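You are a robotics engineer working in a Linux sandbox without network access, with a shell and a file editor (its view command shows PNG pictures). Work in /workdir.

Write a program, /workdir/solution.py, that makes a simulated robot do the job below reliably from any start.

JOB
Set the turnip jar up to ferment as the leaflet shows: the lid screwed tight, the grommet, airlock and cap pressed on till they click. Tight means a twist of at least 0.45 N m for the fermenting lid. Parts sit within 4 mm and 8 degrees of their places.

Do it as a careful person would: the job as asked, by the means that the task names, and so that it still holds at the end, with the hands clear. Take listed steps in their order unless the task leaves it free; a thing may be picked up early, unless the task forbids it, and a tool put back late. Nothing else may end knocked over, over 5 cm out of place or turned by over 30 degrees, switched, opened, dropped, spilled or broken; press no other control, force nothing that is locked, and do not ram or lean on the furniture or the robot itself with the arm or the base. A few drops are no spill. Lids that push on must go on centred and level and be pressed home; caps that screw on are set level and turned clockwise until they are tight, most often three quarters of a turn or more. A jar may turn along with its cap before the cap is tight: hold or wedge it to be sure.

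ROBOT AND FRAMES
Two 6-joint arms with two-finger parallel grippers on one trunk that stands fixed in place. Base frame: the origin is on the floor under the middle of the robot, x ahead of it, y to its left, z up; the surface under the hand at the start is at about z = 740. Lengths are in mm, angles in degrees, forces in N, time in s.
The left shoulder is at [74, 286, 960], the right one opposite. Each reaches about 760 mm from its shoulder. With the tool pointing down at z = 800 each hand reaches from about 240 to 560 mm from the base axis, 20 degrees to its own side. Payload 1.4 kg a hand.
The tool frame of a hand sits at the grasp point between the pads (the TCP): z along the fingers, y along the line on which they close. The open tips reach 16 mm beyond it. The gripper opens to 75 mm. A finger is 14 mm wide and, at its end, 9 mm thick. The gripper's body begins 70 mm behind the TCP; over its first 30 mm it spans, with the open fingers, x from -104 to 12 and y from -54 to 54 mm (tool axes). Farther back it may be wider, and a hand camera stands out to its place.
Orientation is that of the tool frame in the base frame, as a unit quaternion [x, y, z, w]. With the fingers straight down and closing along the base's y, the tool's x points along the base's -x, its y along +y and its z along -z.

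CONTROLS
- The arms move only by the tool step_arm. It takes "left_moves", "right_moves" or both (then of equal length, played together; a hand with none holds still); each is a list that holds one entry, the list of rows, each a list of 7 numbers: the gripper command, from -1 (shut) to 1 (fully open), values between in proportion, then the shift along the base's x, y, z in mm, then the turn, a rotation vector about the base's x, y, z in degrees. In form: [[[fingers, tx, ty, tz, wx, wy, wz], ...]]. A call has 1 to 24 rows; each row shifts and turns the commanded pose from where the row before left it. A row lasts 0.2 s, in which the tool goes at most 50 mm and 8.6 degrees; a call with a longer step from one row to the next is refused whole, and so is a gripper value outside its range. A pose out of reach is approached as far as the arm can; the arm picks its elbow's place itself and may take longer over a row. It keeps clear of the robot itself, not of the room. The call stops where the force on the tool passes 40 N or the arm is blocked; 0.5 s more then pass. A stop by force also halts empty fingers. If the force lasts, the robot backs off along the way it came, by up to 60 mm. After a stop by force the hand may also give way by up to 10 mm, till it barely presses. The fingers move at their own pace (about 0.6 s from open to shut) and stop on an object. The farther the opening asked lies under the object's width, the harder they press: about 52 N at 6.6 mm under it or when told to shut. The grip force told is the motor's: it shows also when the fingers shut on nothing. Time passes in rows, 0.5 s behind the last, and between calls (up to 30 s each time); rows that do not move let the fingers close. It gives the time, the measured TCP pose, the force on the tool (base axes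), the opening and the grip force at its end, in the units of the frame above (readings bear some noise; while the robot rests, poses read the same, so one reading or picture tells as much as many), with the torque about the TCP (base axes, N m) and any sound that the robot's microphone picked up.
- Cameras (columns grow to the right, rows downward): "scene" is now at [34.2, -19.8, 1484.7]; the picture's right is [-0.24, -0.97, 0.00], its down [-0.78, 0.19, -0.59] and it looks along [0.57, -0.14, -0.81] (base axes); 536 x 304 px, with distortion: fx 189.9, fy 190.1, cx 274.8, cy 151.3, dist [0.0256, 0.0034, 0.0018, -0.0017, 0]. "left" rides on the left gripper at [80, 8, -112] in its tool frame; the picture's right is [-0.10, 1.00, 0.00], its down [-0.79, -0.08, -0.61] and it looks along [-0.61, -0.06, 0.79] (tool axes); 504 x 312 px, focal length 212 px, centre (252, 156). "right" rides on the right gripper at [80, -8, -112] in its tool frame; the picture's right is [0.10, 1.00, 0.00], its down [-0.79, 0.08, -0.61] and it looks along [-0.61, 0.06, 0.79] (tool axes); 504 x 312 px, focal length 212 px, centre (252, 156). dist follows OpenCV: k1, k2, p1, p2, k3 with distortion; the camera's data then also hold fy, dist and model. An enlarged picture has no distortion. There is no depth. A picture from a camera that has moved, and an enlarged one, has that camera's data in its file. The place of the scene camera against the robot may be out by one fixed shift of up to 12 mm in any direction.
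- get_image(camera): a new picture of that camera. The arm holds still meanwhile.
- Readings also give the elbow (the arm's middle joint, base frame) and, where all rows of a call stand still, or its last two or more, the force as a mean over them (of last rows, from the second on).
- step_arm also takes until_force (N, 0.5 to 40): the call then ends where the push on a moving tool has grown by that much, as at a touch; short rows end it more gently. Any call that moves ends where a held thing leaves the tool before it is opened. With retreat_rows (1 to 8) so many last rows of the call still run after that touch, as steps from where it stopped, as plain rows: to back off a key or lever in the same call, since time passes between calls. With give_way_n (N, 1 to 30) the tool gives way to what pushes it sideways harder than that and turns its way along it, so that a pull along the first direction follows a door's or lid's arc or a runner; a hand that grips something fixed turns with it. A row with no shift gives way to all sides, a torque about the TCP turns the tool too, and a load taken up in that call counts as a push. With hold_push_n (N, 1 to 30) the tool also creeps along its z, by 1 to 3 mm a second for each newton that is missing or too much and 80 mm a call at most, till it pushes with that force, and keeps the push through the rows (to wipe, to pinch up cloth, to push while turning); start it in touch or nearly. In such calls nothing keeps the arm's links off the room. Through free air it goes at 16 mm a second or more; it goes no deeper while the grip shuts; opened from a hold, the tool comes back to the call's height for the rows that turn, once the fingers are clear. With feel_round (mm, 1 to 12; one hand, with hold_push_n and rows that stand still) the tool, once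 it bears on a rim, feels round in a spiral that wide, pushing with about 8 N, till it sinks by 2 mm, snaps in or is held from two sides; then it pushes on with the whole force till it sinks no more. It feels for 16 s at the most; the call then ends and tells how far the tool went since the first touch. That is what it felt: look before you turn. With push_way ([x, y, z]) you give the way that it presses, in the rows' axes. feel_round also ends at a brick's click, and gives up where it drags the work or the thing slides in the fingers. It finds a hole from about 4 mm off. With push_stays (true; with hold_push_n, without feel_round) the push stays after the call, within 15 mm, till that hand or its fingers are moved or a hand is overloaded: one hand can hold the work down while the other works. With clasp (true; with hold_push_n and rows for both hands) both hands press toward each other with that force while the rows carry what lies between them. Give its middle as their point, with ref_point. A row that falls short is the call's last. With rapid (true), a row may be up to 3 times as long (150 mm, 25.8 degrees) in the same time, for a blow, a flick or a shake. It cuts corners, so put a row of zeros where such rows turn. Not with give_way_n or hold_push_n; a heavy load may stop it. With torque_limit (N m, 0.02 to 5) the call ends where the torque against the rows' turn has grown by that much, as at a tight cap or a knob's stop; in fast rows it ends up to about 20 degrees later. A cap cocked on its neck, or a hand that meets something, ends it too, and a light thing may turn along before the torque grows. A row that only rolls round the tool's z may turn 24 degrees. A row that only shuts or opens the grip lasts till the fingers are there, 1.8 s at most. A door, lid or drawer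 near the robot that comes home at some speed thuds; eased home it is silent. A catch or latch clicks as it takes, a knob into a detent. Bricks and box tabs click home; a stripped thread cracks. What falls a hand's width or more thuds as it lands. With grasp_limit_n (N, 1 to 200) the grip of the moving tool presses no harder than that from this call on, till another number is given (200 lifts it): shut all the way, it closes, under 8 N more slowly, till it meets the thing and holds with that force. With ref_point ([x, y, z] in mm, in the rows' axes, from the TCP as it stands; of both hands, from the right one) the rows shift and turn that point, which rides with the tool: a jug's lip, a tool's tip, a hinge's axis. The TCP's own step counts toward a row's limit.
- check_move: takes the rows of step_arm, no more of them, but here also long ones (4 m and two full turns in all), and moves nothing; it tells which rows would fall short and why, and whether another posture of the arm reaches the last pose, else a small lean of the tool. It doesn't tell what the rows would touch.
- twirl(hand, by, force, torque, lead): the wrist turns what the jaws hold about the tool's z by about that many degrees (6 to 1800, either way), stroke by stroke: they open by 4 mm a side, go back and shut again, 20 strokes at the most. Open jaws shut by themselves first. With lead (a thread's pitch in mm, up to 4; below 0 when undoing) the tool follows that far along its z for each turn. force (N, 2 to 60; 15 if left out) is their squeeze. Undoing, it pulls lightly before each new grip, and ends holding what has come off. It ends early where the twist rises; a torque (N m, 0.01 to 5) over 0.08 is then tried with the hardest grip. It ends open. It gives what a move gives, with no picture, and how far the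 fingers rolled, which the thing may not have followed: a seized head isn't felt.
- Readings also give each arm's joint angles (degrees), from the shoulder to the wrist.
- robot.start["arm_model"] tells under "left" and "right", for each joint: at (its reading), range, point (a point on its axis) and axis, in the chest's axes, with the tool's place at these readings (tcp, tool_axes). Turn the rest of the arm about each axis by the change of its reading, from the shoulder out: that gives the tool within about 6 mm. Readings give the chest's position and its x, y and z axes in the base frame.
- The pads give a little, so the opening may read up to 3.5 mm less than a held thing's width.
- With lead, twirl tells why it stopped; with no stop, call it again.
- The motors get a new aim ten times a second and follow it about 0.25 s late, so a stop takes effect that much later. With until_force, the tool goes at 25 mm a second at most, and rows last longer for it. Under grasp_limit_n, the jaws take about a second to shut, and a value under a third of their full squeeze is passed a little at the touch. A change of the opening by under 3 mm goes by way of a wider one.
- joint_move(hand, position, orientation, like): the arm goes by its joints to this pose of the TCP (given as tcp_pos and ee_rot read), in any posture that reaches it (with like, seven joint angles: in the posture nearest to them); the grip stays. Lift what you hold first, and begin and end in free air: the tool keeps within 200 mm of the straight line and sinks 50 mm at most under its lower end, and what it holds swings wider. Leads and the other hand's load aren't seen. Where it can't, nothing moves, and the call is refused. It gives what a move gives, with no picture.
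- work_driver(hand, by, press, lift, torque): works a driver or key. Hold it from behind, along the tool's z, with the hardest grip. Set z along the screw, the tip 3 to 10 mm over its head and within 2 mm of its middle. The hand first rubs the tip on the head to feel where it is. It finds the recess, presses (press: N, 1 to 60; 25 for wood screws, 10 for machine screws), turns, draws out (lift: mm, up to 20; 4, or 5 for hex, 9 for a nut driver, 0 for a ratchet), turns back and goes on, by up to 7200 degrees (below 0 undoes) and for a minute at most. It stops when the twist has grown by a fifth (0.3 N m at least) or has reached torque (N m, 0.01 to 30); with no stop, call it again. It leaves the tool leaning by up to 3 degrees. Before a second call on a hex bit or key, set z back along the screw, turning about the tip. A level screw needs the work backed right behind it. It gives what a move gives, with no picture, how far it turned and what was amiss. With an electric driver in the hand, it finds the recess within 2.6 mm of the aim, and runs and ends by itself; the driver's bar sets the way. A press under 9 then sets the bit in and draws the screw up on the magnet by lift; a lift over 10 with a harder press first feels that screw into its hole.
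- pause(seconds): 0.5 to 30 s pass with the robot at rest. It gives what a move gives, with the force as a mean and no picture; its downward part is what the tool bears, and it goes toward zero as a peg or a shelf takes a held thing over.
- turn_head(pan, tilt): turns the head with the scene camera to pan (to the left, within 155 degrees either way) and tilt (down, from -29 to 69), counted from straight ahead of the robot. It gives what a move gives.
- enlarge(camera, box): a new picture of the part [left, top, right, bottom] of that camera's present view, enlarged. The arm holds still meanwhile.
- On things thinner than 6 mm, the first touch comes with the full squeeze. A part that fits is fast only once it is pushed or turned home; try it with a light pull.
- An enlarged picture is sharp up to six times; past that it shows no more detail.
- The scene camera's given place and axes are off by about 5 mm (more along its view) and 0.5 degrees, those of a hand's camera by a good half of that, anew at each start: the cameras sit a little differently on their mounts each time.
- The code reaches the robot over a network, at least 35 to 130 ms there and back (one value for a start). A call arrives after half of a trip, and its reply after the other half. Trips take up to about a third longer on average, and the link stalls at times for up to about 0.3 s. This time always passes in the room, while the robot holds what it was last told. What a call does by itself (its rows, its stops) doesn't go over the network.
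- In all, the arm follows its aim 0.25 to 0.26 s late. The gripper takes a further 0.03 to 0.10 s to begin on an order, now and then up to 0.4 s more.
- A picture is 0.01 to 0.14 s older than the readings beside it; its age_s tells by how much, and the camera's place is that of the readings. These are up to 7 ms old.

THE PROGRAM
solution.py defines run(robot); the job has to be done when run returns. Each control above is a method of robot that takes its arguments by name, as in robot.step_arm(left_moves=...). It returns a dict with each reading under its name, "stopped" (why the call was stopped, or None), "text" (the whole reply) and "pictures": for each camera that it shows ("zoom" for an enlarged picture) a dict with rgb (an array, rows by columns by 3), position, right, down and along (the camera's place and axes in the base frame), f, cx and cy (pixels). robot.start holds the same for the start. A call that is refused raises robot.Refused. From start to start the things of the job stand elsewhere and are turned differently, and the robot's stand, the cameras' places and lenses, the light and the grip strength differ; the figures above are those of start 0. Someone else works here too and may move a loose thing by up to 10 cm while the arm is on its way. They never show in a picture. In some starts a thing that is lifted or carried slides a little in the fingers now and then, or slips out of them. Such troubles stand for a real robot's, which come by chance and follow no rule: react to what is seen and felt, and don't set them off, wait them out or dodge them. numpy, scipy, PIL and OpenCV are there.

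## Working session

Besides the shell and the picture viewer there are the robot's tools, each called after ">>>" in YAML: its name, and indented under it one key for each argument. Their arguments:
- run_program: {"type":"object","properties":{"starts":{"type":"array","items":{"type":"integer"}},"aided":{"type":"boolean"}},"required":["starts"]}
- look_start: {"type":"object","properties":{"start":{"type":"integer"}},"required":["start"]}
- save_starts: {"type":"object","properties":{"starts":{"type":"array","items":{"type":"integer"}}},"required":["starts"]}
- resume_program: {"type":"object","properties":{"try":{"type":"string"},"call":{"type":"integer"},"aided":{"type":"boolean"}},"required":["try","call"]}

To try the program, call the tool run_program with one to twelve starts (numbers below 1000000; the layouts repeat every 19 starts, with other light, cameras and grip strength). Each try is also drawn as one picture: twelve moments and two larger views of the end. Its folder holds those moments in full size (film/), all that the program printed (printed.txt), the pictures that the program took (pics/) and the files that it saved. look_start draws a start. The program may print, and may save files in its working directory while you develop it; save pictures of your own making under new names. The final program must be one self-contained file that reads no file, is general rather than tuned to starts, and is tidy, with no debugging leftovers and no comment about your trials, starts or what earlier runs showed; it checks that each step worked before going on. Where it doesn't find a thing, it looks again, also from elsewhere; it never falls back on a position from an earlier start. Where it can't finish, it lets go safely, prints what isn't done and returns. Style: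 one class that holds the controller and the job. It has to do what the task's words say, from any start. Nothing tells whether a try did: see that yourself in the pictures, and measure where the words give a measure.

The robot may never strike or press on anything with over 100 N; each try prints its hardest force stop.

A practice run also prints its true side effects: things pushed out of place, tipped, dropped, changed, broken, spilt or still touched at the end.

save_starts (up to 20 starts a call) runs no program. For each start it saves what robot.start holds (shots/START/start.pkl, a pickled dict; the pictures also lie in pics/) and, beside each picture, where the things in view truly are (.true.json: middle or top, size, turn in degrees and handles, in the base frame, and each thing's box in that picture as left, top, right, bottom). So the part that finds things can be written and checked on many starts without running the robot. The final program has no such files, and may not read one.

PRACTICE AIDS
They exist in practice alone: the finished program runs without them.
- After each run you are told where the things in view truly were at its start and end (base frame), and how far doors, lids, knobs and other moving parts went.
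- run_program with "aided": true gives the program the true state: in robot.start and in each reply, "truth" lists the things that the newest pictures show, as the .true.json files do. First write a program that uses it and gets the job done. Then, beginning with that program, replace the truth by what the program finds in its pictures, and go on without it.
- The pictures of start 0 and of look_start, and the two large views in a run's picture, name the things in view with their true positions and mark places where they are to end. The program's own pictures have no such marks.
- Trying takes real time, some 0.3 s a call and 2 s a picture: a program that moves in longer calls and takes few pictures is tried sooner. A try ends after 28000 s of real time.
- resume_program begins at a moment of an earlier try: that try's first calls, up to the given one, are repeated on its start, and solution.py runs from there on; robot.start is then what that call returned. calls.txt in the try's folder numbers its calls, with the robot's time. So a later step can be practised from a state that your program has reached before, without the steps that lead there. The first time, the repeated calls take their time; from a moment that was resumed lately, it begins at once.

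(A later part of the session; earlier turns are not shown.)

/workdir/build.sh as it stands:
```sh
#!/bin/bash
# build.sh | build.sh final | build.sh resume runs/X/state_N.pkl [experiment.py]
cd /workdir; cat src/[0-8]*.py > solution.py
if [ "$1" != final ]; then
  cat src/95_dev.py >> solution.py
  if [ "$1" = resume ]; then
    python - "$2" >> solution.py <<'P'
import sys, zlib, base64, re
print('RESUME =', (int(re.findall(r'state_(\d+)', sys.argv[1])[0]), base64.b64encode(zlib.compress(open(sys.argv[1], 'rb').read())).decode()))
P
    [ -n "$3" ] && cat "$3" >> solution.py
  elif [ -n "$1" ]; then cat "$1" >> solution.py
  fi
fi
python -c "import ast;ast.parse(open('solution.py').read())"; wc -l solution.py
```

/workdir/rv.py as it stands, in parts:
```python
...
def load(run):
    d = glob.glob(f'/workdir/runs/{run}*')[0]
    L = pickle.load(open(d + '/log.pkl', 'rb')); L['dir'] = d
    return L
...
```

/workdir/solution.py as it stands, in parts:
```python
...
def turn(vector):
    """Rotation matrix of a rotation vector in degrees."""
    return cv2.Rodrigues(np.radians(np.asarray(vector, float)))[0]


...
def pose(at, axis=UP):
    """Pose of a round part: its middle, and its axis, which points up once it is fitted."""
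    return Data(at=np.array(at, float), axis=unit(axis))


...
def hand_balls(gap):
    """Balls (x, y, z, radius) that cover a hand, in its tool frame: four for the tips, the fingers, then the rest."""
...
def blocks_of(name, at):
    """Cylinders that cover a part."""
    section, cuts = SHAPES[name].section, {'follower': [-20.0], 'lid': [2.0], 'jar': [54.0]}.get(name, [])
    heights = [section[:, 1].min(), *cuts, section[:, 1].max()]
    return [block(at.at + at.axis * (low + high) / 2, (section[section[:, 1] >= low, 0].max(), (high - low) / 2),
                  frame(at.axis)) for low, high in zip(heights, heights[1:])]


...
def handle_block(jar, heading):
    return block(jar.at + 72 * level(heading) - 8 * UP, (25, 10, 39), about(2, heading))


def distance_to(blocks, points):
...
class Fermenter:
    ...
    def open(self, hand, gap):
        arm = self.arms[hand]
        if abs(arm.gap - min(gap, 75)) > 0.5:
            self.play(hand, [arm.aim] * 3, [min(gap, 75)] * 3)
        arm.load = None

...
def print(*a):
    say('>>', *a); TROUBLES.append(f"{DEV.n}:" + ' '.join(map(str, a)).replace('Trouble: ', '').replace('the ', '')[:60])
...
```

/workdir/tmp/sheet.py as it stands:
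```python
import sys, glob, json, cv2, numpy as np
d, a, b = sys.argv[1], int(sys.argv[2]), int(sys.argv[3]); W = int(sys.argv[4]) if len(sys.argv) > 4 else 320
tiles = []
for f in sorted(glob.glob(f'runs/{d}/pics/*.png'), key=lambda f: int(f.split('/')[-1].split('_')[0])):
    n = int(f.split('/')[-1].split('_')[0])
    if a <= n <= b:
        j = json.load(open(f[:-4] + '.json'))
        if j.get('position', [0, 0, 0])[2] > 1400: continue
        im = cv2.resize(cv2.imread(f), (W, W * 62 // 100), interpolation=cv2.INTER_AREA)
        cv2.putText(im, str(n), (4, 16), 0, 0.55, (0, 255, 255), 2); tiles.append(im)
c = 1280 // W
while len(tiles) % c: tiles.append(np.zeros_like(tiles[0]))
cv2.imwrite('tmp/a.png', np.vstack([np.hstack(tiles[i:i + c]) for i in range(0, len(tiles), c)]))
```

```bash
cd /workdir; for s in 236 217 84 65; do echo == $s; sed -n '/lane/,$p' runs/062_start$s/dev.txt | cut -c1-150 | head -22; done
```

```text
== 236
[58] lane left [-85.   0.   0.]
[59]   pull [458.8  40.9 875.6] [-0.8, 1.1, 0.3] 74.9 [([597.0, 12.0, 815.0], 0.0, 0)]
[60] sight jar sc0.80/0.88 [623.8  14.4 814.8] T1.1 err[ 5.3  2.4 -0.2] T0 y0
[61]   pull [458.9  40.7 875.9] [-0.2, 0.4, -0.6] 44.0 [([597.0, 12.0, 815.0], 0.0, 0)]
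[62]   pull [500.9  26.3 842.2] [-0.2, -0.3, 0.4] 44.0 [([597.0, 12.0, 815.0], 0.0, 0)]
[63]   pull [536.1  13.8 818.5] [0.6, 0.4, -0.1] 44.0 [([597.0, 12.0, 815.0], 0.0, 0)]
[64]   pull [536.8  16.5 817.7] [0.0, 0.5, -0.1] 12.1 [([597.0, 4.0, 815.0], -7.0, 0)]
[64] handle gap 12.1 [('jar', 815.0, -7.0), ('lid', 766.0, 156.0)]
[65]   pull [470.   18.6 816. ] [3.7, 2.4, 1.7] 12.1 [([533.0, 9.0, 815.0], -6.0, 0)]
[66]   pull [453.2  20.6 816.4] [3.2, 2.0, -1.1] 12.0 [([516.0, 10.0, 815.0], -7.0, 0)]
[67]   pull [455.4  23.2 816.9] [1.3, -0.5, -0.3] 12.0 [([516.0, 10.0, 815.0], -7.0, 0)]
[68]   pull [455.   22.6 817.1] [0.2, -1.1, 0.2] 44.0 [([516.0, 10.0, 815.0], -7.0, 0)]
[69]   pull [413.6  36.9 841.7] [-0.2, 0.5, -0.7] 44.0 [([516.0, 10.0, 815.0], -7.0, 0)]
[70]   pull [ 292.   375.7 1097.6] [0.4, -1.8, -3.5] 44.0 [([516.0, 10.0, 815.0], -7.0, 0)]
[71]   pull [ 291.7  375.9 1096.8] [-1.2, -1.0, -2.9] 44.0 [([516.0, 10.0, 815.0], -7.0, 0)]
[72]   pull [ 291.9  376.1 1096.5] [0.3, -0.8, -2.1] 75.2 [([516.0, 10.0, 815.0], -7.0, 0)]
[80] survey fol wei wei gas lid gro cup bel cap jar [539.5   6.8 814.8] 173 True
[80] pulled [([516.0, 10.0, 815.0], -7.0, 0)]
[80] END cpu29
== 217
[58] lane left [-80.   0.   0.]
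[59]   pull [459.3  37.  882. ] [0.5, -0.1, -0.7] 75.1 [([597.0, 12.0, 815.0], 0.0, 0)]
[60] sight jar sc0.77/0.91 [618.9   9.3 816.4] T0.6 err[ 0.4 -2.7  1.4] T0 y0
[61]   pull [459.5  36.8 882.3] [0.3, -0.2, -0.5] 44.0 [([597.0, 12.0, 815.0], 0.0, 0)]
[62]   pull [495.1  20.  843.3] [0.1, -0.6, -0.1] 44.0 [([597.0, 12.0, 815.0], 0.0, 0)]
[63]   pull [531.1   9.6 816.3] [1.1, 0.3, 0.0] 44.0 [([597.0, 12.0, 815.0], 0.0, 0)]
[64]   pull [531.8  10.9 816.2] [0.5, -0.9, 0.8] 11.6 [([597.0, 8.0, 815.0], -2.0, 0)]
[64] handle gap 11.6 [('jar', 815.0, -2.0), ('lid', 766.0, 156.0)]
[65]   pull [464.3  12.9 814.5] [3.1, 1.4, 2.2] 11.5 [([532.0, 12.0, 815.0], -3.0, 0)]
[66]   pull [452.7  13.5 815. ] [3.3, 0.9, 0.4] 11.5 [([520.0, 13.0, 815.0], -3.0, 0)]
[67]   pull [454.5  15.7 815.6] [0.2, -0.3, -0.5] 11.5 [([520.0, 13.0, 815.0], -3.0, 0)]
[68]   pull [454.7  16.  815.6] [0.2, 0.4, -0.6] 44.0 [([520.0, 13.0, 815.0], -3.0, 0)]
[69]   pull [411.6  32.1 836.9] [-0.1, 0.0, -0.7] 44.0 [([520.0, 13.0, 815.0], -3.0, 0)]
[70]   pull [ 290.4  372.4 1100.9] [0.4, -1.1, -3.2] 44.0 [([520.0, 13.0, 815.0], -3.0, 0)]
[71]   pull [ 288.8  371.5 1099.9] [-1.2, -0.9, -1.0] 44.0 [([520.0, 13.0, 815.0], -3.0, 0)]
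[72]   pull [ 288.8  371.5 1100. ] [-0.9, -1.3, -1.2] 75.2 [([520.0, 13.0, 815.0], -3.0, 0)]
[80] survey fol wei wei gas lid gro cup bel cap jar [539.8  11.9 816.4] 181 True
[80] pulled [([520.0, 13.0, 815.0], -3.0, 0)]
[80] END cpu29
== 84
[59] lane left [-80.   0.   0.]
[60]   pull [460.2  38.4 876.4] [0.2, -0.8, -1.6] 75.0 [([597.0, 12.0, 815.0], 0.0, 0)]
[61] sight jar sc0.83/0.89 [618.9  10.7 817.1] T0.6 err[ 0.4 -1.3  2.1] T0 y0
[62]   pull [460.2  38.3 876.6] [2.4, 0.4, -0.9] 43.9 [([597.0, 12.0, 815.0], 0.0, 0)]
[63]   pull [494.6  22.6 846.1] [1.0, -0.1, -0.3] 43.9 [([597.0, 12.0, 815.0], 0.0, 0)]
[64]   pull [530.2  11.  820.3] [-1.1, -0.3, 0.1] 43.9 [([597.0, 12.0, 815.0], 0.0, 0)]
[65]   pull [530.6  13.3 819.5] [1.0, 0.2, 0.0] 11.9 [([598.0, 6.0, 815.0], -5.0, 1)]
[65] handle gap 11.9 [('jar', 815.0, -5.0), ('lid', 766.0, 156.0)]
[66]   pull [461.1  14.8 818.1] [0.8, 3.7, 2.5] 11.8 [([531.0, 11.0, 815.0], -5.0, 0)]
[67]   pull [450.6  15.5 818.5] [5.1, -0.2, 0.0] 11.8 [([520.0, 11.0, 815.0], -5.0, 0)]
[68]   pull [452.2  17.4 819.2] [1.6, 0.3, -0.2] 11.8 [([520.0, 11.0, 815.0], -5.0, 0)]
[69]   pull [452.1  17.2 819.3] [-0.3, 0.0, -1.0] 43.7 [([520.0, 11.0, 815.0], -5.0, 0)]
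[70]   pull [409.2  32.1 841.9] [0.3, 0.8, -2.2] 43.7 [([520.0, 11.0, 815.0], -5.0, 0)]
[71]   pull [ 288.5  374.7 1100.1] [-1.2, 0.1, -0.7] 43.7 [([520.0, 11.0, 815.0], -5.0, 0)]
[72]   pull [ 288.9  375.  1099.4] [-0.7, -0.9, -2.0] 75.2 [([520.0, 11.0, 815.0], -5.0, 0)]
[80] survey fol wei wei gas lid gro cup bel cap jar [538.8  12.9 817.1] 180 True
[80] pulled [([520.0, 11.0, 815.0], -5.0, 0)]
[80] END cpu31
== 65
[59] lane left [-80.   0.   0.]
[60]   pull [459.1  39.4 877.3] [-0.3, 0.8, -0.3] 74.5 [([597.0, 12.0, 815.0], 0.0, 0)]
[61] sight jar sc0.85/0.89 [621.9  15.1 815.9] T0.7 err[3.4 3.1 0.9] T0 y0
[62]   pull [459.4  39.7 877.4] [-0.6, -0.7, -0.5] 43.5 [([597.0, 12.0, 815.0], 0.0, 0)]
[63]   pull [497.7  27.7 843.4] [0.8, -0.6, 1.1] 43.5 [([597.0, 12.0, 815.0], 0.0, 0)]
[64]   pull [535.6  15.3 820.1] [-0.4, 0.4, 0.0] 43.5 [([597.0, 12.0, 815.0], 0.0, 0)]
[65]   pull [536.5  17.8 819.1] [-0.8, 1.3, -0.3] 12.1 [([598.0, 3.0, 815.0], -8.0, 0)]
[65] handle gap 12.1 [('jar', 815.0, -8.0), ('lid', 766.0, 156.0)]
[66]   pull [466.3  20.  817.8] [2.6, 2.0, 1.2] 12.1 [([531.0, 10.0, 815.0], -7.0, 0)]
[67]   pull [457.4  21.2 818. ] [3.5, 1.9, -0.2] 12.1 [([522.0, 10.0, 815.0], -7.0, 0)]
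[68]   pull [458.8  23.1 818.6] [0.4, 0.4, 0.0] 12.1 [([522.0, 10.0, 815.0], -7.0, 0)]
[69]   pull [458.8  23.  818.6] [0.7, -0.1, 0.4] 44.0 [([522.0, 10.0, 815.0], -7.0, 0)]
[70]   pull [417.5  37.3 842.2] [0.7, 0.6, -0.8] 44.0 [([522.0, 10.0, 815.0], -7.0, 0)]
[71]   pull [ 292.4  378.  1099.5] [-0.1, -2.7, -2.3] 44.0 [([522.0, 10.0, 815.0], -7.0, 0)]
[72]   pull [ 290.7  377.  1098.7] [-0.4, -1.7, -1.6] 44.0 [([522.0, 10.0, 815.0], -7.0, 0)]
[73]   pull [ 290.7  377.  1098.7] [-0.5, -0.6, -2.0] 74.8 [([522.0, 10.0, 815.0], -7.0, 0)]
[81] survey fol wei wei gas lid gro cup bel cap jar [542.9  18.6 815.9] 181 True
[81] pulled [([522.0, 10.0, 815.0], -7.0, 0)]
[81] END cpu28
```

```bash
cd /workdir && ./build.sh final && python - <<'EOF'
import pickle, numpy as np
from solution import *
np.set_printoptions(precision=1, suppress=True, linewidth=200)
L = pickle.load(open('runs/061_start236/log.pkl', 'rb'))['log']
for n in (59, 60):
    c, k, r = L[n - 1]; print(n, c, r['time_s'], r['stopped'], r.get('heard'), r['left_tcp_pos'], len(k['left_moves'][0]))
rows = np.array(L[59][1]['left_moves'][0]); at = np.array(L[58][2]['left_tcp_pos']); R = Rotation.from_quat(L[58][2]['left_ee_rot']).as_matrix()
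jar = pose(np.array([618.5, 12, 815])); obs = blocks_of('jar', jar) + [handle_block(jar, 180)]
for row in rows:
    at = at + row[1:4]; R = turn(row[4:]) @ R
    b = hand_balls(44); print(at, '%.0f' % (distance_to(obs, at + b[:, :3] @ R.T) - b[:, 3]).min(), end=' | ')
EOF
```

```text
2513 solution.py
59 step_arm 69.6 None None [291.2, 372.7, 1103.1] 3
60 step_arm 75.1 None None [485.1, -9.3, 863.7] 24
[ 303.3  372.1 1092.5] 460 | [ 319.5  367.1 1086.1] 460 | [ 342.9  357.1 1076. ] 460 | [ 364.9  344.1 1065.3] 460 | [ 385.2  328.5 1054.3] 460 | [ 403.4  310.5 1042.9] 460 | [ 419.4  290.3 1031.2] 460 | [ 433.   268.3 1019.4] 460 | [ 443.9  244.7 1007.4] 460 | [452.  219.9 995.4] 460 | [457.3 194.2 983.5] 460 | [459.7 168.  971.6] 460 | [459.1 141.6 960. ] 460 | [455.7 115.3 948.6] 460 | [449.5  89.5 937.5] 460 | [440.5  64.4 926.8] 460 | [440.2  47.1 913.2] 94 | [464.   34.3 908.8] 70 | [475.7  27.1 888.1] 46 | [486.2  20.8 865.9] 24 | [492.3  17.3 850.3] 13 | [495.1  15.6 842.3] 10 | [495.1  15.6 842.3] 10 | [488.8  18.1 845.5] 16 | 
```

```bash
cd /workdir && ./build.sh final && cp solution.py tmp/solution_063.py && rm -rf tmp/src_063 && cp -r src tmp/src_063 && awk 'length>120' solution.py | wc -l; diff tmp/solution_060.py solution.py
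```

```text
2513 solution.py
0
855c855,856
<     return np.where(room > -5, 3 * ramp(room, 18, 2) ** 2 + 12 * ramp(room, 2, -5), np.inf)
---
>     cost = 3 * ramp(room, 18, 2) ** 2 + 12 * ramp(room, 2, -5) + 60 * ramp(room, -5, -11)
>     return np.where(room > -11, cost, np.inf)
930a932
> NEAR, DRAG = 540.0, 4.0
991c993
<         self.to_run_down, self.snaps, self.clicks, self.tried = THREAD, 0, 0, []
---
>         self.to_run_down, self.snaps, self.clicks, self.pulls, self.tried = THREAD, 0, 0, 0, []
1000a1003,1004
>         if 'pop' in heard:
>             print(f'Trouble: a joint has popped with {len(self.fitted)} parts fitted')
1734c1738
<             if not thing.sure:
---
>             if not thing.sure or np.isinf(self.grips(name, thing, thing).cost.min()):
1994c1998
<         for up in (0.5, 0.0, 1.0, -0.5, 0.5, -1.0, 1.5, 0.0):
---
>         for up in (0.5, 0, 1, -0.5, 0.5, -1, 1.5, 0, -1.5, 1, -2, 2, -1, -2.5, 0, -3, 2.5, -2, -3.5, -1.5, -4, 0.5):
2350a2355,2390
>     def free_lane(self, hand, at, axes):
>         """How far toward the robot a hand with this hold on the handle can draw the jar over the bare table."""
>         error, ways = self.cameras[hand].error, np.outer(np.arange(0, self.jar.at[0] - NEAR + 5, 5.0), [-1, 0, 0])
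>         feet = (self.jar.at + ways)[:, None] + [60 * level(heading) for heading in range(0, 360, 30)]
>         feet[..., 2] = TABLE + 15
>         loose = [each for thing in self.things for each in blocks_of(thing.name, thing)]
>         place = forward(hand, self.solve(hand, at + ways, axes), error)
>         free = clearances(place, hand_balls(44), self.obstacles(hand, self.jar, 'handle')).min(1) > 6
>         free &= (self.ground(feet).max(1) < TABLE + 1) & (distance_to(loose, feet).min(1) > 10)
>         return ways[max(np.cumprod(free).sum() - 1, 0)]
> 
>     def draw_near(self):
>         """Draw a jar that stands far out nearer by its handle: a stretched arm is too coarse for the airlock."""
>         self.pulls += 1
>         hold = min((option for hand in SIDES for option in self.handle_grips(hand, 0)), key=lambda option: option.cost)
>         hand, (at, axes) = hold.hand, self.handle_grip(self.handle, hold.aslant, hold.tilt)
>         way = self.free_lane(hand, at, axes)
>         if norm(way) < 15:
>             raise RuntimeError('there is no room to draw the jar nearer')
>         self.travel(hand, self.solve(hand, at - 85 * axes[:, 2] + 25 * UP, axes))
>         before = self.jar.at
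>         self.sight_jar(hand)
>         if norm(self.jar.at - before) > 15:
>             raise RuntimeError('the jar has been moved')
>         self.hold_handle(hold)
>         here = self.tool(hand)
>         path = self.line(hand, here.at + way, here.axes, 3.0)
>         pull = [lean_on(hand, posture, self.cameras[hand].error, PAD, min(k, DRAG) * unit(way))
>                 for k, posture in enumerate(path)]
>         self.play(hand, self.tremble(hand, path + pull, 3, 1.0))
>         self.move_jar((self.tool(hand).at - here.at) * [1, 1, 0])
>         self.relax(hand)
>         self.open(hand, 44)
>         self.withdraw(hand)
>         self.survey()
> 
2396a2437,2438
>         if not (done or holder or self.placed) and self.jar.at[0] > NEAR + 35 and self.pulls < 3:
>             return self.draw_near()
```

>>> run_program:
  starts: [304,305,306,307,308,309,310,311,312,313,314,315]

```text
start 304: the program ran to its end; ended at 1198 s after 589 calls; force stops 0; side effects: none; picture: runs/063_start304/film.png
truly, at the start (base frame, mm): turnip jar middle [545.0, -4.0, 815.0], turned 78.0 degrees; pickle follower middle [309.0, 190.0, 768.0], turned 14.0 degrees; stoneware weight middle [352.0, 22.0, 747.0], turned -129.0 degrees; stoneware weight middle [321.0, 309.0, 752.0], turned 110.0 degrees; jar gasket middle [527.0, 177.0, 761.0], turned -89.0 degrees; airlock bell middle [315.0, -85.0, 757.0], turned 97.0 degrees; fermenting lid middle [613.0, -346.0, 763.0], turned 91.0 degrees; lid grommet middle [442.0, -222.0, 758.0], turned 144.0 degrees; airlock cup middle [438.0, -285.0, 782.0], turned 110.0 degrees; airlock cap middle [447.0, -412.0, 747.0], turned 142.0 degrees; grey fermenting board middle [476.0, -255.0, 754.0], turned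 -90.0 degrees; white fermenting board middle [471.0, 231.0, 748.0], turned -89.0 degrees
truly, at the end (base frame, mm): turnip jar middle [542.0, -8.0, 815.0], turned 67.0 degrees; pickle follower middle [549.0, 11.0, 862.0], turned -48.0 degrees; stoneware weight middle [549.0, 11.0, 849.0], turned -132.0 degrees; stoneware weight middle [549.0, 10.0, 863.0], turned 27.0 degrees; jar gasket middle [550.0, 12.0, 888.0], turned -111.0 degrees; airlock bell middle [549.0, 11.0, 951.0], turned 128.0 degrees; fermenting lid middle [550.0, 12.0, 895.0], turned -65.0 degrees; lid grommet middle [550.0, 12.0, 914.0], turned 174.0 degrees; airlock cup middle [550.0, 12.0, 940.0], turned 139.0 degrees; airlock cap middle [550.0, 12.0, 973.0], turned 133.0 degrees; grey fermenting board middle [476.0, -255.0, 754.0], turned -90.0 degrees; white fermenting board middle [470.0, 231.0, 748.0], turned -89.0 degrees
The jar is set up.

start 305: the program ran to its end; ended at 1022 s after 525 calls; force stops 0; side effects: none; picture: runs/063_start305/film.png
truly, at the start (base frame, mm): turnip jar middle [501.0, 50.0, 815.0], turned 91.0 degrees; pickle follower middle [522.0, 341.0, 772.0], turned 16.0 degrees; stoneware weight middle [287.0, 334.0, 755.0], turned 165.0 degrees; stoneware weight middle [331.0, 79.0, 747.0], turned 49.0 degrees; jar gasket middle [461.0, 231.0, 761.0], turned -94.0 degrees; airlock bell middle [278.0, -351.0, 757.0], turned -108.0 degrees; fermenting lid middle [451.0, -106.0, 766.0], turned 72.0 degrees; lid grommet middle [263.0, -111.0, 750.0], turned 93.0 degrees; airlock cup middle [511.0, -243.0, 782.0], turned 74.0 degrees; airlock cap middle [429.0, -252.0, 755.0], turned -124.0 degrees; white fermenting board middle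 [410.0, 290.0, 748.0], turned -94.0 degrees; grey fermenting board middle [428.0, -191.0, 754.0], turned -92.0 degrees; fermenting leaflet middle [709.0, 124.0, 873.0], turned -96.0 degrees
truly, at the end (base frame, mm): turnip jar middle [500.0, 51.0, 815.0], turned 87.0 degrees; pickle follower middle [501.0, 71.0, 862.0], turned -18.0 degrees; jar gasket middle [501.0, 72.0, 888.0], turned -106.0 degrees; airlock bell middle [499.0, 73.0, 951.0], turned 1.0 degrees; fermenting lid middle [501.0, 72.0, 895.0], turned -97.0 degrees; airlock cup middle [501.0, 72.0, 940.0], turned 103.0 degrees; airlock cap middle [501.0, 72.0, 973.0], turned -145.0 degrees; white fermenting board middle [410.0, 290.0, 748.0], turned -94.0 degrees; grey fermenting board middle [428.0, -191.0, 754.0], turned -92.0 degrees
Trouble: a joint has popped with 7 parts fitted
Trouble: the cap is not where it was seen
Not done: a joint of the airlock, which has sprung open

start 306: the program ran to its end; ended at 1106 s after 540 calls; force stops 0; side effects: none; picture: runs/063_start306/film.png
truly, at the start (base frame, mm): turnip jar middle [466.0, 28.0, 815.0], turned -81.0 degrees; pickle follower middle [417.0, 324.0, 772.0], turned -174.0 degrees; stoneware weight middle [334.0, 64.0, 747.0], turned -148.0 degrees; stoneware weight middle [584.0, -22.0, 747.0], turned 154.0 degrees; jar gasket middle [535.0, 216.0, 761.0], turned -91.0 degrees; airlock bell middle [335.0, -368.0, 757.0], turned 7.0 degrees; fermenting lid middle [480.0, -261.0, 766.0], turned 13.0 degrees; lid grommet middle [472.0, -356.0, 750.0], turned 178.0 degrees; airlock cup middle [612.0, -259.0, 774.0], turned 141.0 degrees; airlock cap middle [345.0, -38.0, 747.0], turned -150.0 degrees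; white fermenting board middle [481.0, 273.0, 748.0], turned -91.0 degrees; grey fermenting board middle [476.0, -205.0, 754.0], turned -90.0 degrees
truly, at the end (base frame, mm): turnip jar middle [466.0, 30.0, 815.0], turned -87.0 degrees; pickle follower middle [466.0, 10.0, 862.0], turned 151.0 degrees; stoneware weight middle [467.0, 10.0, 849.0], turned -134.0 degrees; stoneware weight middle [467.0, 10.0, 863.0], turned 111.0 degrees; jar gasket middle [467.0, 9.0, 888.0], turned -129.0 degrees; airlock bell middle [466.0, 11.0, 951.0], turned 85.0 degrees; fermenting lid middle [467.0, 9.0, 895.0], turned -148.0 degrees; lid grommet middle [467.0, 9.0, 914.0], turned -151.0 degrees; airlock cup middle [467.0, 9.0, 940.0], turned 172.0 degrees; airlock cap middle [467.0, 9.0, 973.0], turned -129.0 degrees; white fermenting board middle [481.0, 273.0, 748.0], turned -91.0 degrees; grey fermenting board middle [476.0, -205.0, 754.0], turned -90.0 degrees
The jar is set up.

start 307: the program ran to its end; ended at 1208 s after 598 calls; force stops 0; side effects: none; picture: runs/063_start307/film.png
truly, at the start (base frame, mm): turnip jar middle [500.0, 24.0, 815.0], turned 172.0 degrees; pickle follower middle [417.0, 198.0, 772.0], turned 77.0 degrees; stoneware weight middle [475.0, 379.0, 755.0], turned 8.0 degrees; stoneware weight middle [375.0, 375.0, 751.0], turned -133.0 degrees; jar gasket middle [587.0, 226.0, 761.0], turned -87.0 degrees; airlock bell middle [531.0, -362.0, 757.0], turned 116.0 degrees; fermenting lid middle [535.0, -171.0, 766.0], turned -30.0 degrees; lid grommet middle [365.0, 17.0, 750.0], turned 62.0 degrees; airlock cup middle [625.0, -342.0, 774.0], turned 137.0 degrees; airlock cap middle [423.0, -189.0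, 755.0], turned -73.0 degrees; white fermenting board middle [530.0, 278.0, 748.0], turned -87.0 degrees; grey fermenting board middle [526.0, -205.0, 754.0], turned -90.0 degrees
truly, at the end (base frame, mm): turnip jar middle [471.0, 10.0, 815.0], turned 63.0 degrees; pickle follower middle [479.0, 28.0, 862.0], turned -41.0 degrees; stoneware weight middle [479.0, 28.0, 849.0], turned 179.0 degrees; stoneware weight middle [478.0, 28.0, 863.0], turned 47.0 degrees; jar gasket middle [481.0, 28.0, 888.0], turned 129.0 degrees; airlock bell middle [479.0, 29.0, 951.0], turned 167.0 degrees; fermenting lid middle [481.0, 29.0, 895.0], turned 56.0 degrees; lid grommet middle [481.0, 29.0, 914.0], turned 82.0 degrees; airlock cup middle [481.0, 29.0, 940.0], turned 177.0 degrees; airlock cap middle [481.0, 29.0, 973.0], turned -34.0 degrees; white fermenting board middle [530.0, 278.0, 748.0], turned -87.0 degrees
Trouble: the weight does not go in
Trouble: the weight does not go in
The jar is set up.

start 308: the program ran to its end; ended at 1398 s after 680 calls; force stops 1, the hardest at 40 N; side effects: none; picture: runs/063_start308/film.png
truly, at the start (base frame, mm): turnip jar middle [580.0, -63.0, 815.0], turned -151.0 degrees; pickle follower middle [424.0, 5.0, 768.0], turned 157.0 degrees; stoneware weight middle [471.0, 290.0, 753.0], turned 128.0 degrees; stoneware weight middle [482.0, 105.0, 755.0], turned 101.0 degrees; jar gasket middle [590.0, 109.0, 761.0], turned -89.0 degrees; airlock bell middle [369.0, -266.0, 751.0], turned 87.0 degrees; fermenting lid middle [571.0, -266.0, 766.0], turned 3.0 degrees; lid grommet middle [378.0, -320.0, 750.0], turned -98.0 degrees; airlock cup middle [444.0, -209.0, 782.0], turned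 -38.0 degrees; airlock cap middle [540.0, -465.0, 747.0], turned -172.0 degrees; grey fermenting board middle [525.0, -288.0, 754.0], turned -90.0 degrees; white fermenting board middle [534.0, 163.0, 748.0], turned -89.0 degrees
truly, at the end (base frame, mm): turnip jar middle [564.0, -66.0, 815.0], turned 61.0 degrees; pickle follower middle [576.0, -49.0, 862.0], turned -13.0 degrees; stoneware weight middle [576.0, -50.0, 863.0], turned -122.0 degrees; stoneware weight middle [576.0, -50.0, 849.0], turned -68.0 degrees; jar gasket middle [574.0, -48.0, 888.0], turned 113.0 degrees; airlock bell middle [573.0, -49.0, 951.0], turned -164.0 degrees; fermenting lid middle [574.0, -48.0, 895.0], turned 38.0 degrees; lid grommet middle [574.0, -48.0, 914.0], turned -69.0 degrees; airlock cup middle [574.0, -48.0, 940.0], turned -19.0 degrees; airlock cap middle [574.0, -48.0, 973.0], turned -131.0 degrees; grey fermenting board middle [525.0, -288.0, 754.0], turned -90.0 degrees
Trouble: the right arm stopped: stopped in row 6 (right hand): the force on the tool passed its limit at 40 N (the readings are from after the stop); the commanded pose is now the measured one
The jar is set up.

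start 309: the program ran to its end; ended at 1083 s after 549 calls; force stops 0; side effects: none; picture: runs/063_start309/film.png
truly, at the start (base frame, mm): turnip jar middle [345.0, 78.0, 815.0], turned 107.0 degrees; pickle follower middle [307.0, 294.0, 772.0], turned 178.0 degrees; stoneware weight middle [309.0, 439.0, 755.0], turned 109.0 degrees; stoneware weight middle [500.0, 431.0, 755.0], turned 104.0 degrees; jar gasket middle [465.0, 261.0, 761.0], turned -93.0 degrees; airlock bell middle [332.0, -57.0, 765.0], turned 25.0 degrees; fermenting lid middle [470.0, -124.0, 766.0], turned 4.0 degrees; lid grommet middle [510.0, 79.0, 750.0], turned 133.0 degrees; airlock cup middle [269.0, -123.0, 774.0], turned -13.0 degrees; airlock cap middle [340.0, -316.0, 747.0], turned 86.0 degrees; white fermenting board middle [413.0, 319.0, 748.0], turned -93.0 degrees; grey fermenting board middle [426.0, -155.0, 754.0], turned -90.0 degrees
truly, at the end (base frame, mm): turnip jar middle [329.0, 73.0, 815.0], turned 79.0 degrees; pickle follower middle [332.0, 94.0, 862.0], turned 160.0 degrees; stoneware weight middle [332.0, 94.0, 863.0], turned 10.0 degrees; jar gasket middle [333.0, 94.0, 888.0], turned -166.0 degrees; airlock bell middle [331.0, 94.0, 951.0], turned 35.0 degrees; fermenting lid middle [333.0, 94.0, 895.0], turned -169.0 degrees; lid grommet middle [333.0, 94.0, 913.0], turned 132.0 degrees; airlock cup middle [333.0, 94.0, 940.0], turned 26.0 degrees; airlock cap middle [333.0, 94.0, 973.0], turned 106.0 degrees; white fermenting board middle [413.0, 319.0, 748.0], turned -93.0 degrees
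Trouble: the left arm stopped: stopped in row 10 (left hand): the held thing left the tool; the commanded pose is now the measured one
Trouble: a joint has popped with 6 parts fitted
Not done: a joint of the airlock, which has sprung open

start 310: the program ran to its end; ended at 1059 s after 532 calls; force stops 0; side effects: none; picture: runs/063_start310/film.png
truly, at the start (base frame, mm): turnip jar middle [407.0, 32.0, 815.0], turned -81.0 degrees; pickle follower middle [366.0, 247.0, 772.0], turned -155.0 degrees; stoneware weight middle [507.0, 360.0, 755.0], turned -103.0 degrees; stoneware weight middle [309.0, 343.0, 747.0], turned 90.0 degrees; jar gasket middle [548.0, 224.0, 761.0], turned -88.0 degrees; airlock bell middle [319.0, -250.0, 757.0], turned 129.0 degrees; fermenting lid middle [567.0, -146.0, 766.0], turned -5.0 degrees; lid grommet middle [381.0, -104.0, 758.0], turned -91.0 degrees; airlock cup middle [607.0, -283.0, 782.0], turned -83.0 degrees; airlock cap middle [448.0, -335.0, 752.0], turned -151.0 degrees; grey fermenting board middle [482.0, -197.0, 754.0], turned -87.0 degrees; white fermenting board middle [491.0, 277.0, 748.0], turned -88.0 degrees
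truly, at the end (base frame, mm): turnip jar middle [407.0, 35.0, 815.0], turned -88.0 degrees; pickle follower middle [409.0, 15.0, 862.0], turned 169.0 degrees; stoneware weight middle [409.0, 15.0, 849.0], turned -150.0 degrees; jar gasket middle [408.0, 14.0, 888.0], turned -139.0 degrees; airlock bell middle [407.0, 14.0, 951.0], turned 118.0 degrees; fermenting lid middle [408.0, 14.0, 895.0], turned -168.0 degrees; lid grommet middle [408.0, 14.0, 914.0], turned -82.0 degrees; airlock cup middle [408.0, 14.0, 940.0], turned -49.0 degrees; airlock cap middle [408.0, 14.0, 973.0], turned -27.0 degrees; white fermenting board middle [491.0, 277.0, 748.0], turned -88.0 degrees
The jar is set up.

start 311: the program ran to its end; ended at 1038 s after 530 calls; force stops 0; side effects: none; picture: runs/063_start311/film.png
truly, at the start (base frame, mm): turnip jar middle [485.0, 58.0, 815.0], turned -17.0 degrees; pickle follower middle [471.0, 408.0, 769.0], turned -40.0 degrees; stoneware weight middle [282.0, 62.0, 747.0], turned -169.0 degrees; stoneware weight middle [277.0, 317.0, 752.0], turned -115.0 degrees; jar gasket middle [481.0, 210.0, 761.0], turned -90.0 degrees; airlock bell middle [458.0, -120.0, 765.0], turned -76.0 degrees; fermenting lid middle [541.0, -305.0, 764.0], turned -122.0 degrees; lid grommet middle [420.0, -209.0, 758.0], turned -81.0 degrees; airlock cup middle [349.0, -175.0, 782.0], turned -163.0 degrees; airlock cap middle [427.0, -367.0, 747.0], turned 173.0 degrees; grey fermenting board middle [429.0, -195.0, 754.0], turned -86.0 degrees; white fermenting board middle [426.0, 265.0, 748.0], turned -90.0 degrees
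truly, at the end (base frame, mm): turnip jar middle [477.0, 60.0, 815.0], turned -42.0 degrees; pickle follower middle [492.0, 47.0, 862.0], turned -124.0 degrees; stoneware weight middle [493.0, 47.0, 849.0], turned -164.0 degrees; jar gasket middle [493.0, 46.0, 888.0], turned -126.0 degrees; airlock bell middle [492.0, 48.0, 951.0], turned -66.0 degrees; fermenting lid middle [493.0, 46.0, 895.0], turned 77.0 degrees; airlock cup middle [493.0, 46.0, 940.0], turned -111.0 degrees; airlock cap middle [493.0, 46.0, 973.0], turned -98.0 degrees; white fermenting board middle [426.0, 265.0, 748.0], turned -90.0 degrees; grey fermenting board middle [429.0, -195.0, 754.0], turned -86.0 degrees
Trouble: the cap is not where it was seen
The jar is set up.

start 312: the program ran to its end; ended at 1381 s after 696 calls; force stops 0; side effects: none; picture: runs/063_start312/film.png
truly, at the start (base frame, mm): turnip jar middle [597.0, 12.0, 815.0], turned 0.0 degrees; pickle follower middle [361.0, 26.0, 764.0], turned -19.0 degrees; stoneware weight middle [483.0, 246.0, 755.0], turned -136.0 degrees; stoneware weight middle [365.0, 209.0, 747.0], turned 95.0 degrees; jar gasket middle [581.0, 160.0, 761.0], turned -90.0 degrees; airlock bell middle [527.0, -121.0, 757.0], turned -34.0 degrees; fermenting lid middle [569.0, -232.0, 766.0], turned 156.0 degrees; lid grommet middle [398.0, -67.0, 750.0], turned -17.0 degrees; airlock cup middle [379.0, -207.0, 774.0], turned 42.0 degrees; airlock cap middle [534.0, -371.0, 755.0], turned 44.0 degrees; white fermenting board middle [526.0, 215.0, 748.0], turned -90.0 degrees; grey fermenting board middle [526.0, -255.0, 754.0], turned -90.0 degrees
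truly, at the end (base frame, mm): turnip jar middle [515.0, 14.0, 815.0], turned -26.0 degrees; pickle follower middle [533.0, 5.0, 862.0], turned -4.0 degrees; stoneware weight middle [533.0, 5.0, 849.0], turned -165.0 degrees; stoneware weight middle [533.0, 5.0, 863.0], turned 55.0 degrees; jar gasket middle [534.0, 5.0, 888.0], turned -112.0 degrees; airlock bell middle [533.0, 7.0, 951.0], turned -21.0 degrees; fermenting lid middle [534.0, 5.0, 895.0], turned -29.0 degrees; lid grommet middle [534.0, 5.0, 914.0], turned -27.0 degrees; airlock cup middle [534.0, 5.0, 940.0], turned 52.0 degrees; airlock cap middle [534.0, 5.0, 973.0], turned 71.0 degrees; grey fermenting board middle [526.0, -255.0, 754.0], turned -90.0 degrees
Trouble: the jar is not where it was seen
Trouble: the gasket has not gone home
Trouble: the grommet does not go in
The jar is set up.

start 313: the program ran to its end; ended at 1398 s after 699 calls; force stops 0; side effects: none; picture: runs/063_start313/film.png
truly, at the start (base frame, mm): turnip jar middle [433.0, 38.0, 815.0], turned -89.0 degrees; pickle follower middle [521.0, 350.0, 772.0], turned -7.0 degrees; stoneware weight middle [268.0, 322.0, 747.0], turned -108.0 degrees; stoneware weight middle [297.0, 61.0, 747.0], turned -176.0 degrees; jar gasket middle [481.0, 210.0, 761.0], turned -90.0 degrees; airlock bell middle [523.0, 36.0, 757.0], turned 1.0 degrees; fermenting lid middle [421.0, -228.0, 766.0], turned -104.0 degrees; lid grommet middle [360.0, -40.0, 750.0], turned 145.0 degrees; airlock cup middle [274.0, -265.0, 774.0], turned -78.0 degrees; airlock cap middle [530.0, -43.0, 747.0], turned -98.0 degrees; white fermenting board middle [426.0, 265.0, 748.0], turned -90.0 degrees; grey fermenting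 board middle [426.0, -205.0, 754.0], turned -90.0 degrees
truly, at the end (base frame, mm): turnip jar middle [437.0, 37.0, 815.0], turned -107.0 degrees; pickle follower middle [431.0, 16.0, 862.0], turned -69.0 degrees; jar gasket middle [431.0, 17.0, 888.0], turned -138.0 degrees; airlock bell middle [431.0, 17.0, 951.0], turned 69.0 degrees; fermenting lid middle [431.0, 17.0, 895.0], turned 98.0 degrees; lid grommet middle [431.0, 17.0, 914.0], turned -164.0 degrees; airlock cup middle [431.0, 17.0, 940.0], turned -107.0 degrees; airlock cap middle [431.0, 16.0, 973.0], turned -146.0 degrees; white fermenting board middle [426.0, 265.0, 748.0], turned -90.0 degrees; grey fermenting board middle [426.0, -205.0, 754.0], turned -90.0 degrees
Trouble: the follower is not where it was seen
Trouble: the weight is not to be seen in its place
The jar is set up.

start 314: the program ran to its end; ended at 1264 s after 620 calls; force stops 0; side effects: none; picture: runs/063_start314/film.png
truly, at the start (base frame, mm): turnip jar middle [450.0, -82.0, 815.0], turned -178.0 degrees; pickle follower middle [319.0, 73.0, 769.0], turned -117.0 degrees; stoneware weight middle [510.0, 287.0, 755.0], turned -28.0 degrees; stoneware weight middle [316.0, 264.0, 747.0], turned 86.0 degrees; jar gasket middle [531.0, 110.0, 761.0], turned -90.0 degrees; airlock bell middle [427.0, -196.0, 765.0], turned -160.0 degrees; fermenting lid middle [548.0, -436.0, 765.0], turned -24.0 degrees; lid grommet middle [306.0, -36.0, 750.0], turned 48.0 degrees; airlock cup middle [397.0, -407.0, 782.0], turned -101.0 degrees; airlock cap middle [330.0, -229.0, 752.0], turned -15.0 degrees; grey fermenting board middle [476.0, -305.0, 754.0], turned -90.0 degrees; white fermenting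 board middle [476.0, 165.0, 748.0], turned -90.0 degrees
truly, at the end (base frame, mm): turnip jar middle [427.0, -101.0, 815.0], turned 62.0 degrees; pickle follower middle [438.0, -81.0, 862.0], turned 120.0 degrees; stoneware weight middle [437.0, -81.0, 863.0], turned 91.0 degrees; stoneware weight middle [437.0, -81.0, 849.0], turned -46.0 degrees; jar gasket middle [437.0, -82.0, 888.0], turned 116.0 degrees; airlock bell middle [437.0, -83.0, 951.0], turned 132.0 degrees; fermenting lid middle [437.0, -82.0, 895.0], turned 99.0 degrees; lid grommet middle [437.0, -82.0, 914.0], turned -161.0 degrees; airlock cup middle [437.0, -82.0, 940.0], turned -50.0 degrees; airlock cap middle [437.0, -82.0, 973.0], turned -24.0 degrees; grey fermenting board middle [476.0, -305.0, 754.0], turned -90.0 degrees; white fermenting board middle [476.0, 165.0, 748.0], turned -90.0 degrees
Trouble: the fingers shut to 0.0 mm, not on 26
The jar is set up.

start 315: the program ran to its end; ended at 1099 s after 559 calls; force stops 0; side effects: none; picture: runs/063_start315/film.png
truly, at the start (base frame, mm): turnip jar middle [476.0, 86.0, 815.0], turned 170.0 degrees; pickle follower middle [272.0, 385.0, 769.0], turned 165.0 degrees; stoneware weight middle [261.0, 240.0, 747.0], turned 174.0 degrees; stoneware weight middle [298.0, 100.0, 747.0], turned 119.0 degrees; jar gasket middle [481.0, 260.0, 761.0], turned -90.0 degrees; airlock bell middle [376.0, -305.0, 757.0], turned 89.0 degrees; fermenting lid middle [483.0, -71.0, 766.0], turned -158.0 degrees; lid grommet middle [371.0, -17.0, 750.0], turned -150.0 degrees; airlock cup middle [299.0, -262.0, 782.0], turned 112.0 degrees; airlock cap middle [528.0, -274.0, 755.0], turned -73.0 degrees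; grey fermenting board middle [426.0, -155.0, 754.0], turned -90.0 degrees; white fermenting board middle [426.0, 315.0, 748.0], turned -90.0 degrees; fermenting leaflet middle [671.0, -22.0, 873.0], turned -90.0 degrees
truly, at the end (base frame, mm): turnip jar middle [448.0, 60.0, 815.0], turned 64.0 degrees; pickle follower middle [455.0, 79.0, 862.0], turned -60.0 degrees; jar gasket middle [457.0, 79.0, 888.0], turned 142.0 degrees; airlock bell middle [458.0, 80.0, 951.0], turned 129.0 degrees; fermenting lid middle [457.0, 79.0, 895.0], turned -79.0 degrees; airlock cup middle [457.0, 79.0, 940.0], turned 93.0 degrees; airlock cap middle [457.0, 79.0, 973.0], turned -123.0 degrees; white fermenting board middle [426.0, 315.0, 748.0], turned -90.0 degrees; grey fermenting board middle [426.0, -155.0, 754.0], turned -90.0 degrees
The jar is set up.
```

```bash
cd /workdir && cmp solution.py tmp/solution_063.py && echo same && for s in 305 309; do awk 'NR>400{printf "%s:%.1f%s ", $1,$2-p,(substr($4,1,3)=="ste"?"":"E")} {p=$2} END {print "\n"}' runs/063_start$s/calls.txt; done; python tmp/sheet.py 063_start305 440 530 256 && cp tmp/a.png tmp/b.png; python tmp/sheet.py 063_start309 450 560 256; python - <<'EOF'
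import cv2, glob, numpy as np
tiles = []
for s in range(304, 316):
    f = sorted(glob.glob(f'runs/063_start{s}/pics/*_zoom.png'), key=lambda f: int(f.split('/')[-1].split('_')[0]))[-1]
    a = cv2.resize(cv2.imread(f), (213, 132), interpolation=cv2.INTER_AREA)
    film = cv2.imread(f'runs/063_start{s}/film.png'); b = cv2.resize(film[400:592, 960:1280], (213, 132), interpolation=cv2.INTER_AREA)
    t = np.vstack([a, b]); cv2.putText(t, str(s), (4, 16), 0, 0.55, (0, 255, 255), 2); tiles.append(t)
cv2.imwrite('tmp/c.png', np.vstack([np.hstack(tiles[:6]), np.hstack(tiles[6:])]))
EOF
```

```text
same
401:1.3 402:3.0 403:1.2 404:1.2 405:1.2 406:1.1 407:1.1 408:1.2 409:1.2 410:1.1 411:1.1 412:1.2 413:2.4 414:0.9 415:1.0 416:0.9 417:1.0 418:1.2 419:3.5 420:0.1E 421:5.0 422:1.5 423:0.1E 424:0.0E 425:4.1 426:0.0E 427:4.7 428:0.0E 429:2.9 430:2.2 431:3.1 432:0.1E 433:3.5 434:3.0 435:2.9 436:3.2 437:0.0E 438:5.6 439:0.9 440:0.1E 441:3.7 442:3.6 443:0.0E 444:0.1E 445:4.6 446:1.1 447:1.2 448:1.1 449:1.2 450:1.1 451:1.2 452:1.1 453:2.4 454:1.1 455:1.4 456:3.5 457:0.1E 458:5.0 459:1.4 460:0.0E 461:0.1E 462:5.4 463:0.1E 464:2.2 465:3.4 466:4.3 467:0.1E 468:0.0E 469:0.1E 470:0.1E 471:0.0E 472:0.1E 473:0.0E 474:0.1E 475:9.7 476:0.0E 477:2.9 478:1.9 479:3.8 480:0.1E 481:3.5 482:3.0 483:1.9 484:3.0 485:0.0E 486:5.0 487:0.1E 488:2.7 489:3.4 490:0.0E 491:0.2E 492:3.1 493:0.0E 494:3.1 495:1.1 496:1.2 497:1.2 498:1.3 499:1.2 500:1.1 501:1.2 502:2.3 503:1.2 504:1.3 505:2.2 506:0.0E 507:3.5 508:1.4 509:3.1 510:2.2 511:2.5 512:1.2 513:3.0 514:2.2 515:1.2 516:3.3 517:0.1E 518:1.6 519:1.2 520:1.3 521:3.4 522:3.9 523:3.2 524:4.6 525:1.5 

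401:1.2 402:1.1 403:1.2 404:2.4 405:0.9 406:1.0 407:0.9 408:1.0 409:1.2 410:2.7 411:0.0E 412:4.2 413:1.5 414:0.1E 415:0.0E 416:5.6 417:0.1E 418:2.5 419:1.8 420:3.4 421:0.0E 422:4.7 423:3.2 424:1.9 425:2.4 426:0.1E 427:5.5 428:0.8 429:0.0E 430:2.6 431:3.7 432:0.1E 433:0.1E 434:3.8 435:0.0E 436:0.1E 437:3.4 438:3.3 439:5.0 440:1.2 441:1.5 442:5.4 443:1.8 444:1.3 445:3.2 446:1.3 447:1.2 448:1.1 449:1.2 450:1.2 451:2.3 452:1.0 453:0.9 454:1.0 455:1.0 456:1.1 457:2.8 458:0.0E 459:3.9 460:1.5 461:0.1E 462:0.1E 463:6.0 464:0.8 465:0.0E 466:3.8 467:0.1E 468:3.1 469:1.8 470:3.6 471:0.0E 472:3.4 473:3.1 474:2.0 475:2.3 476:0.1E 477:4.0 478:0.0E 479:3.2 480:3.5 481:0.1E 482:0.1E 483:4.2 484:1.1 485:1.2 486:1.1 487:1.2 488:1.2 489:1.1 490:2.4 491:1.1 492:1.4 493:3.1 494:0.2E 495:3.8 496:1.4 497:0.0E 498:0.1E 499:4.1 500:0.0E 501:2.8 502:2.0 503:3.6 504:0.0E 505:3.6 506:2.9 507:2.0 508:2.7 509:0.1E 510:5.6 511:0.8 512:0.1E 513:4.0 514:3.4 515:0.0E 516:0.2E 517:5.6 518:0.0E 519:4.0 520:1.2 521:1.1 522:1.2 523:1.1 524:1.2 525:1.2 526:2.3 527:1.2 528:1.3 529:2.4 530:0.0E 531:4.0 532:1.4 533:3.1 534:1.6 535:2.6 536:1.1 537:2.8 538:3.0 539:1.1 540:3.6 541:0.0E 542:1.7 543:1.1 544:1.8 545:3.2 546:4.3 547:5.1 548:4.3 549:1.6 
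```

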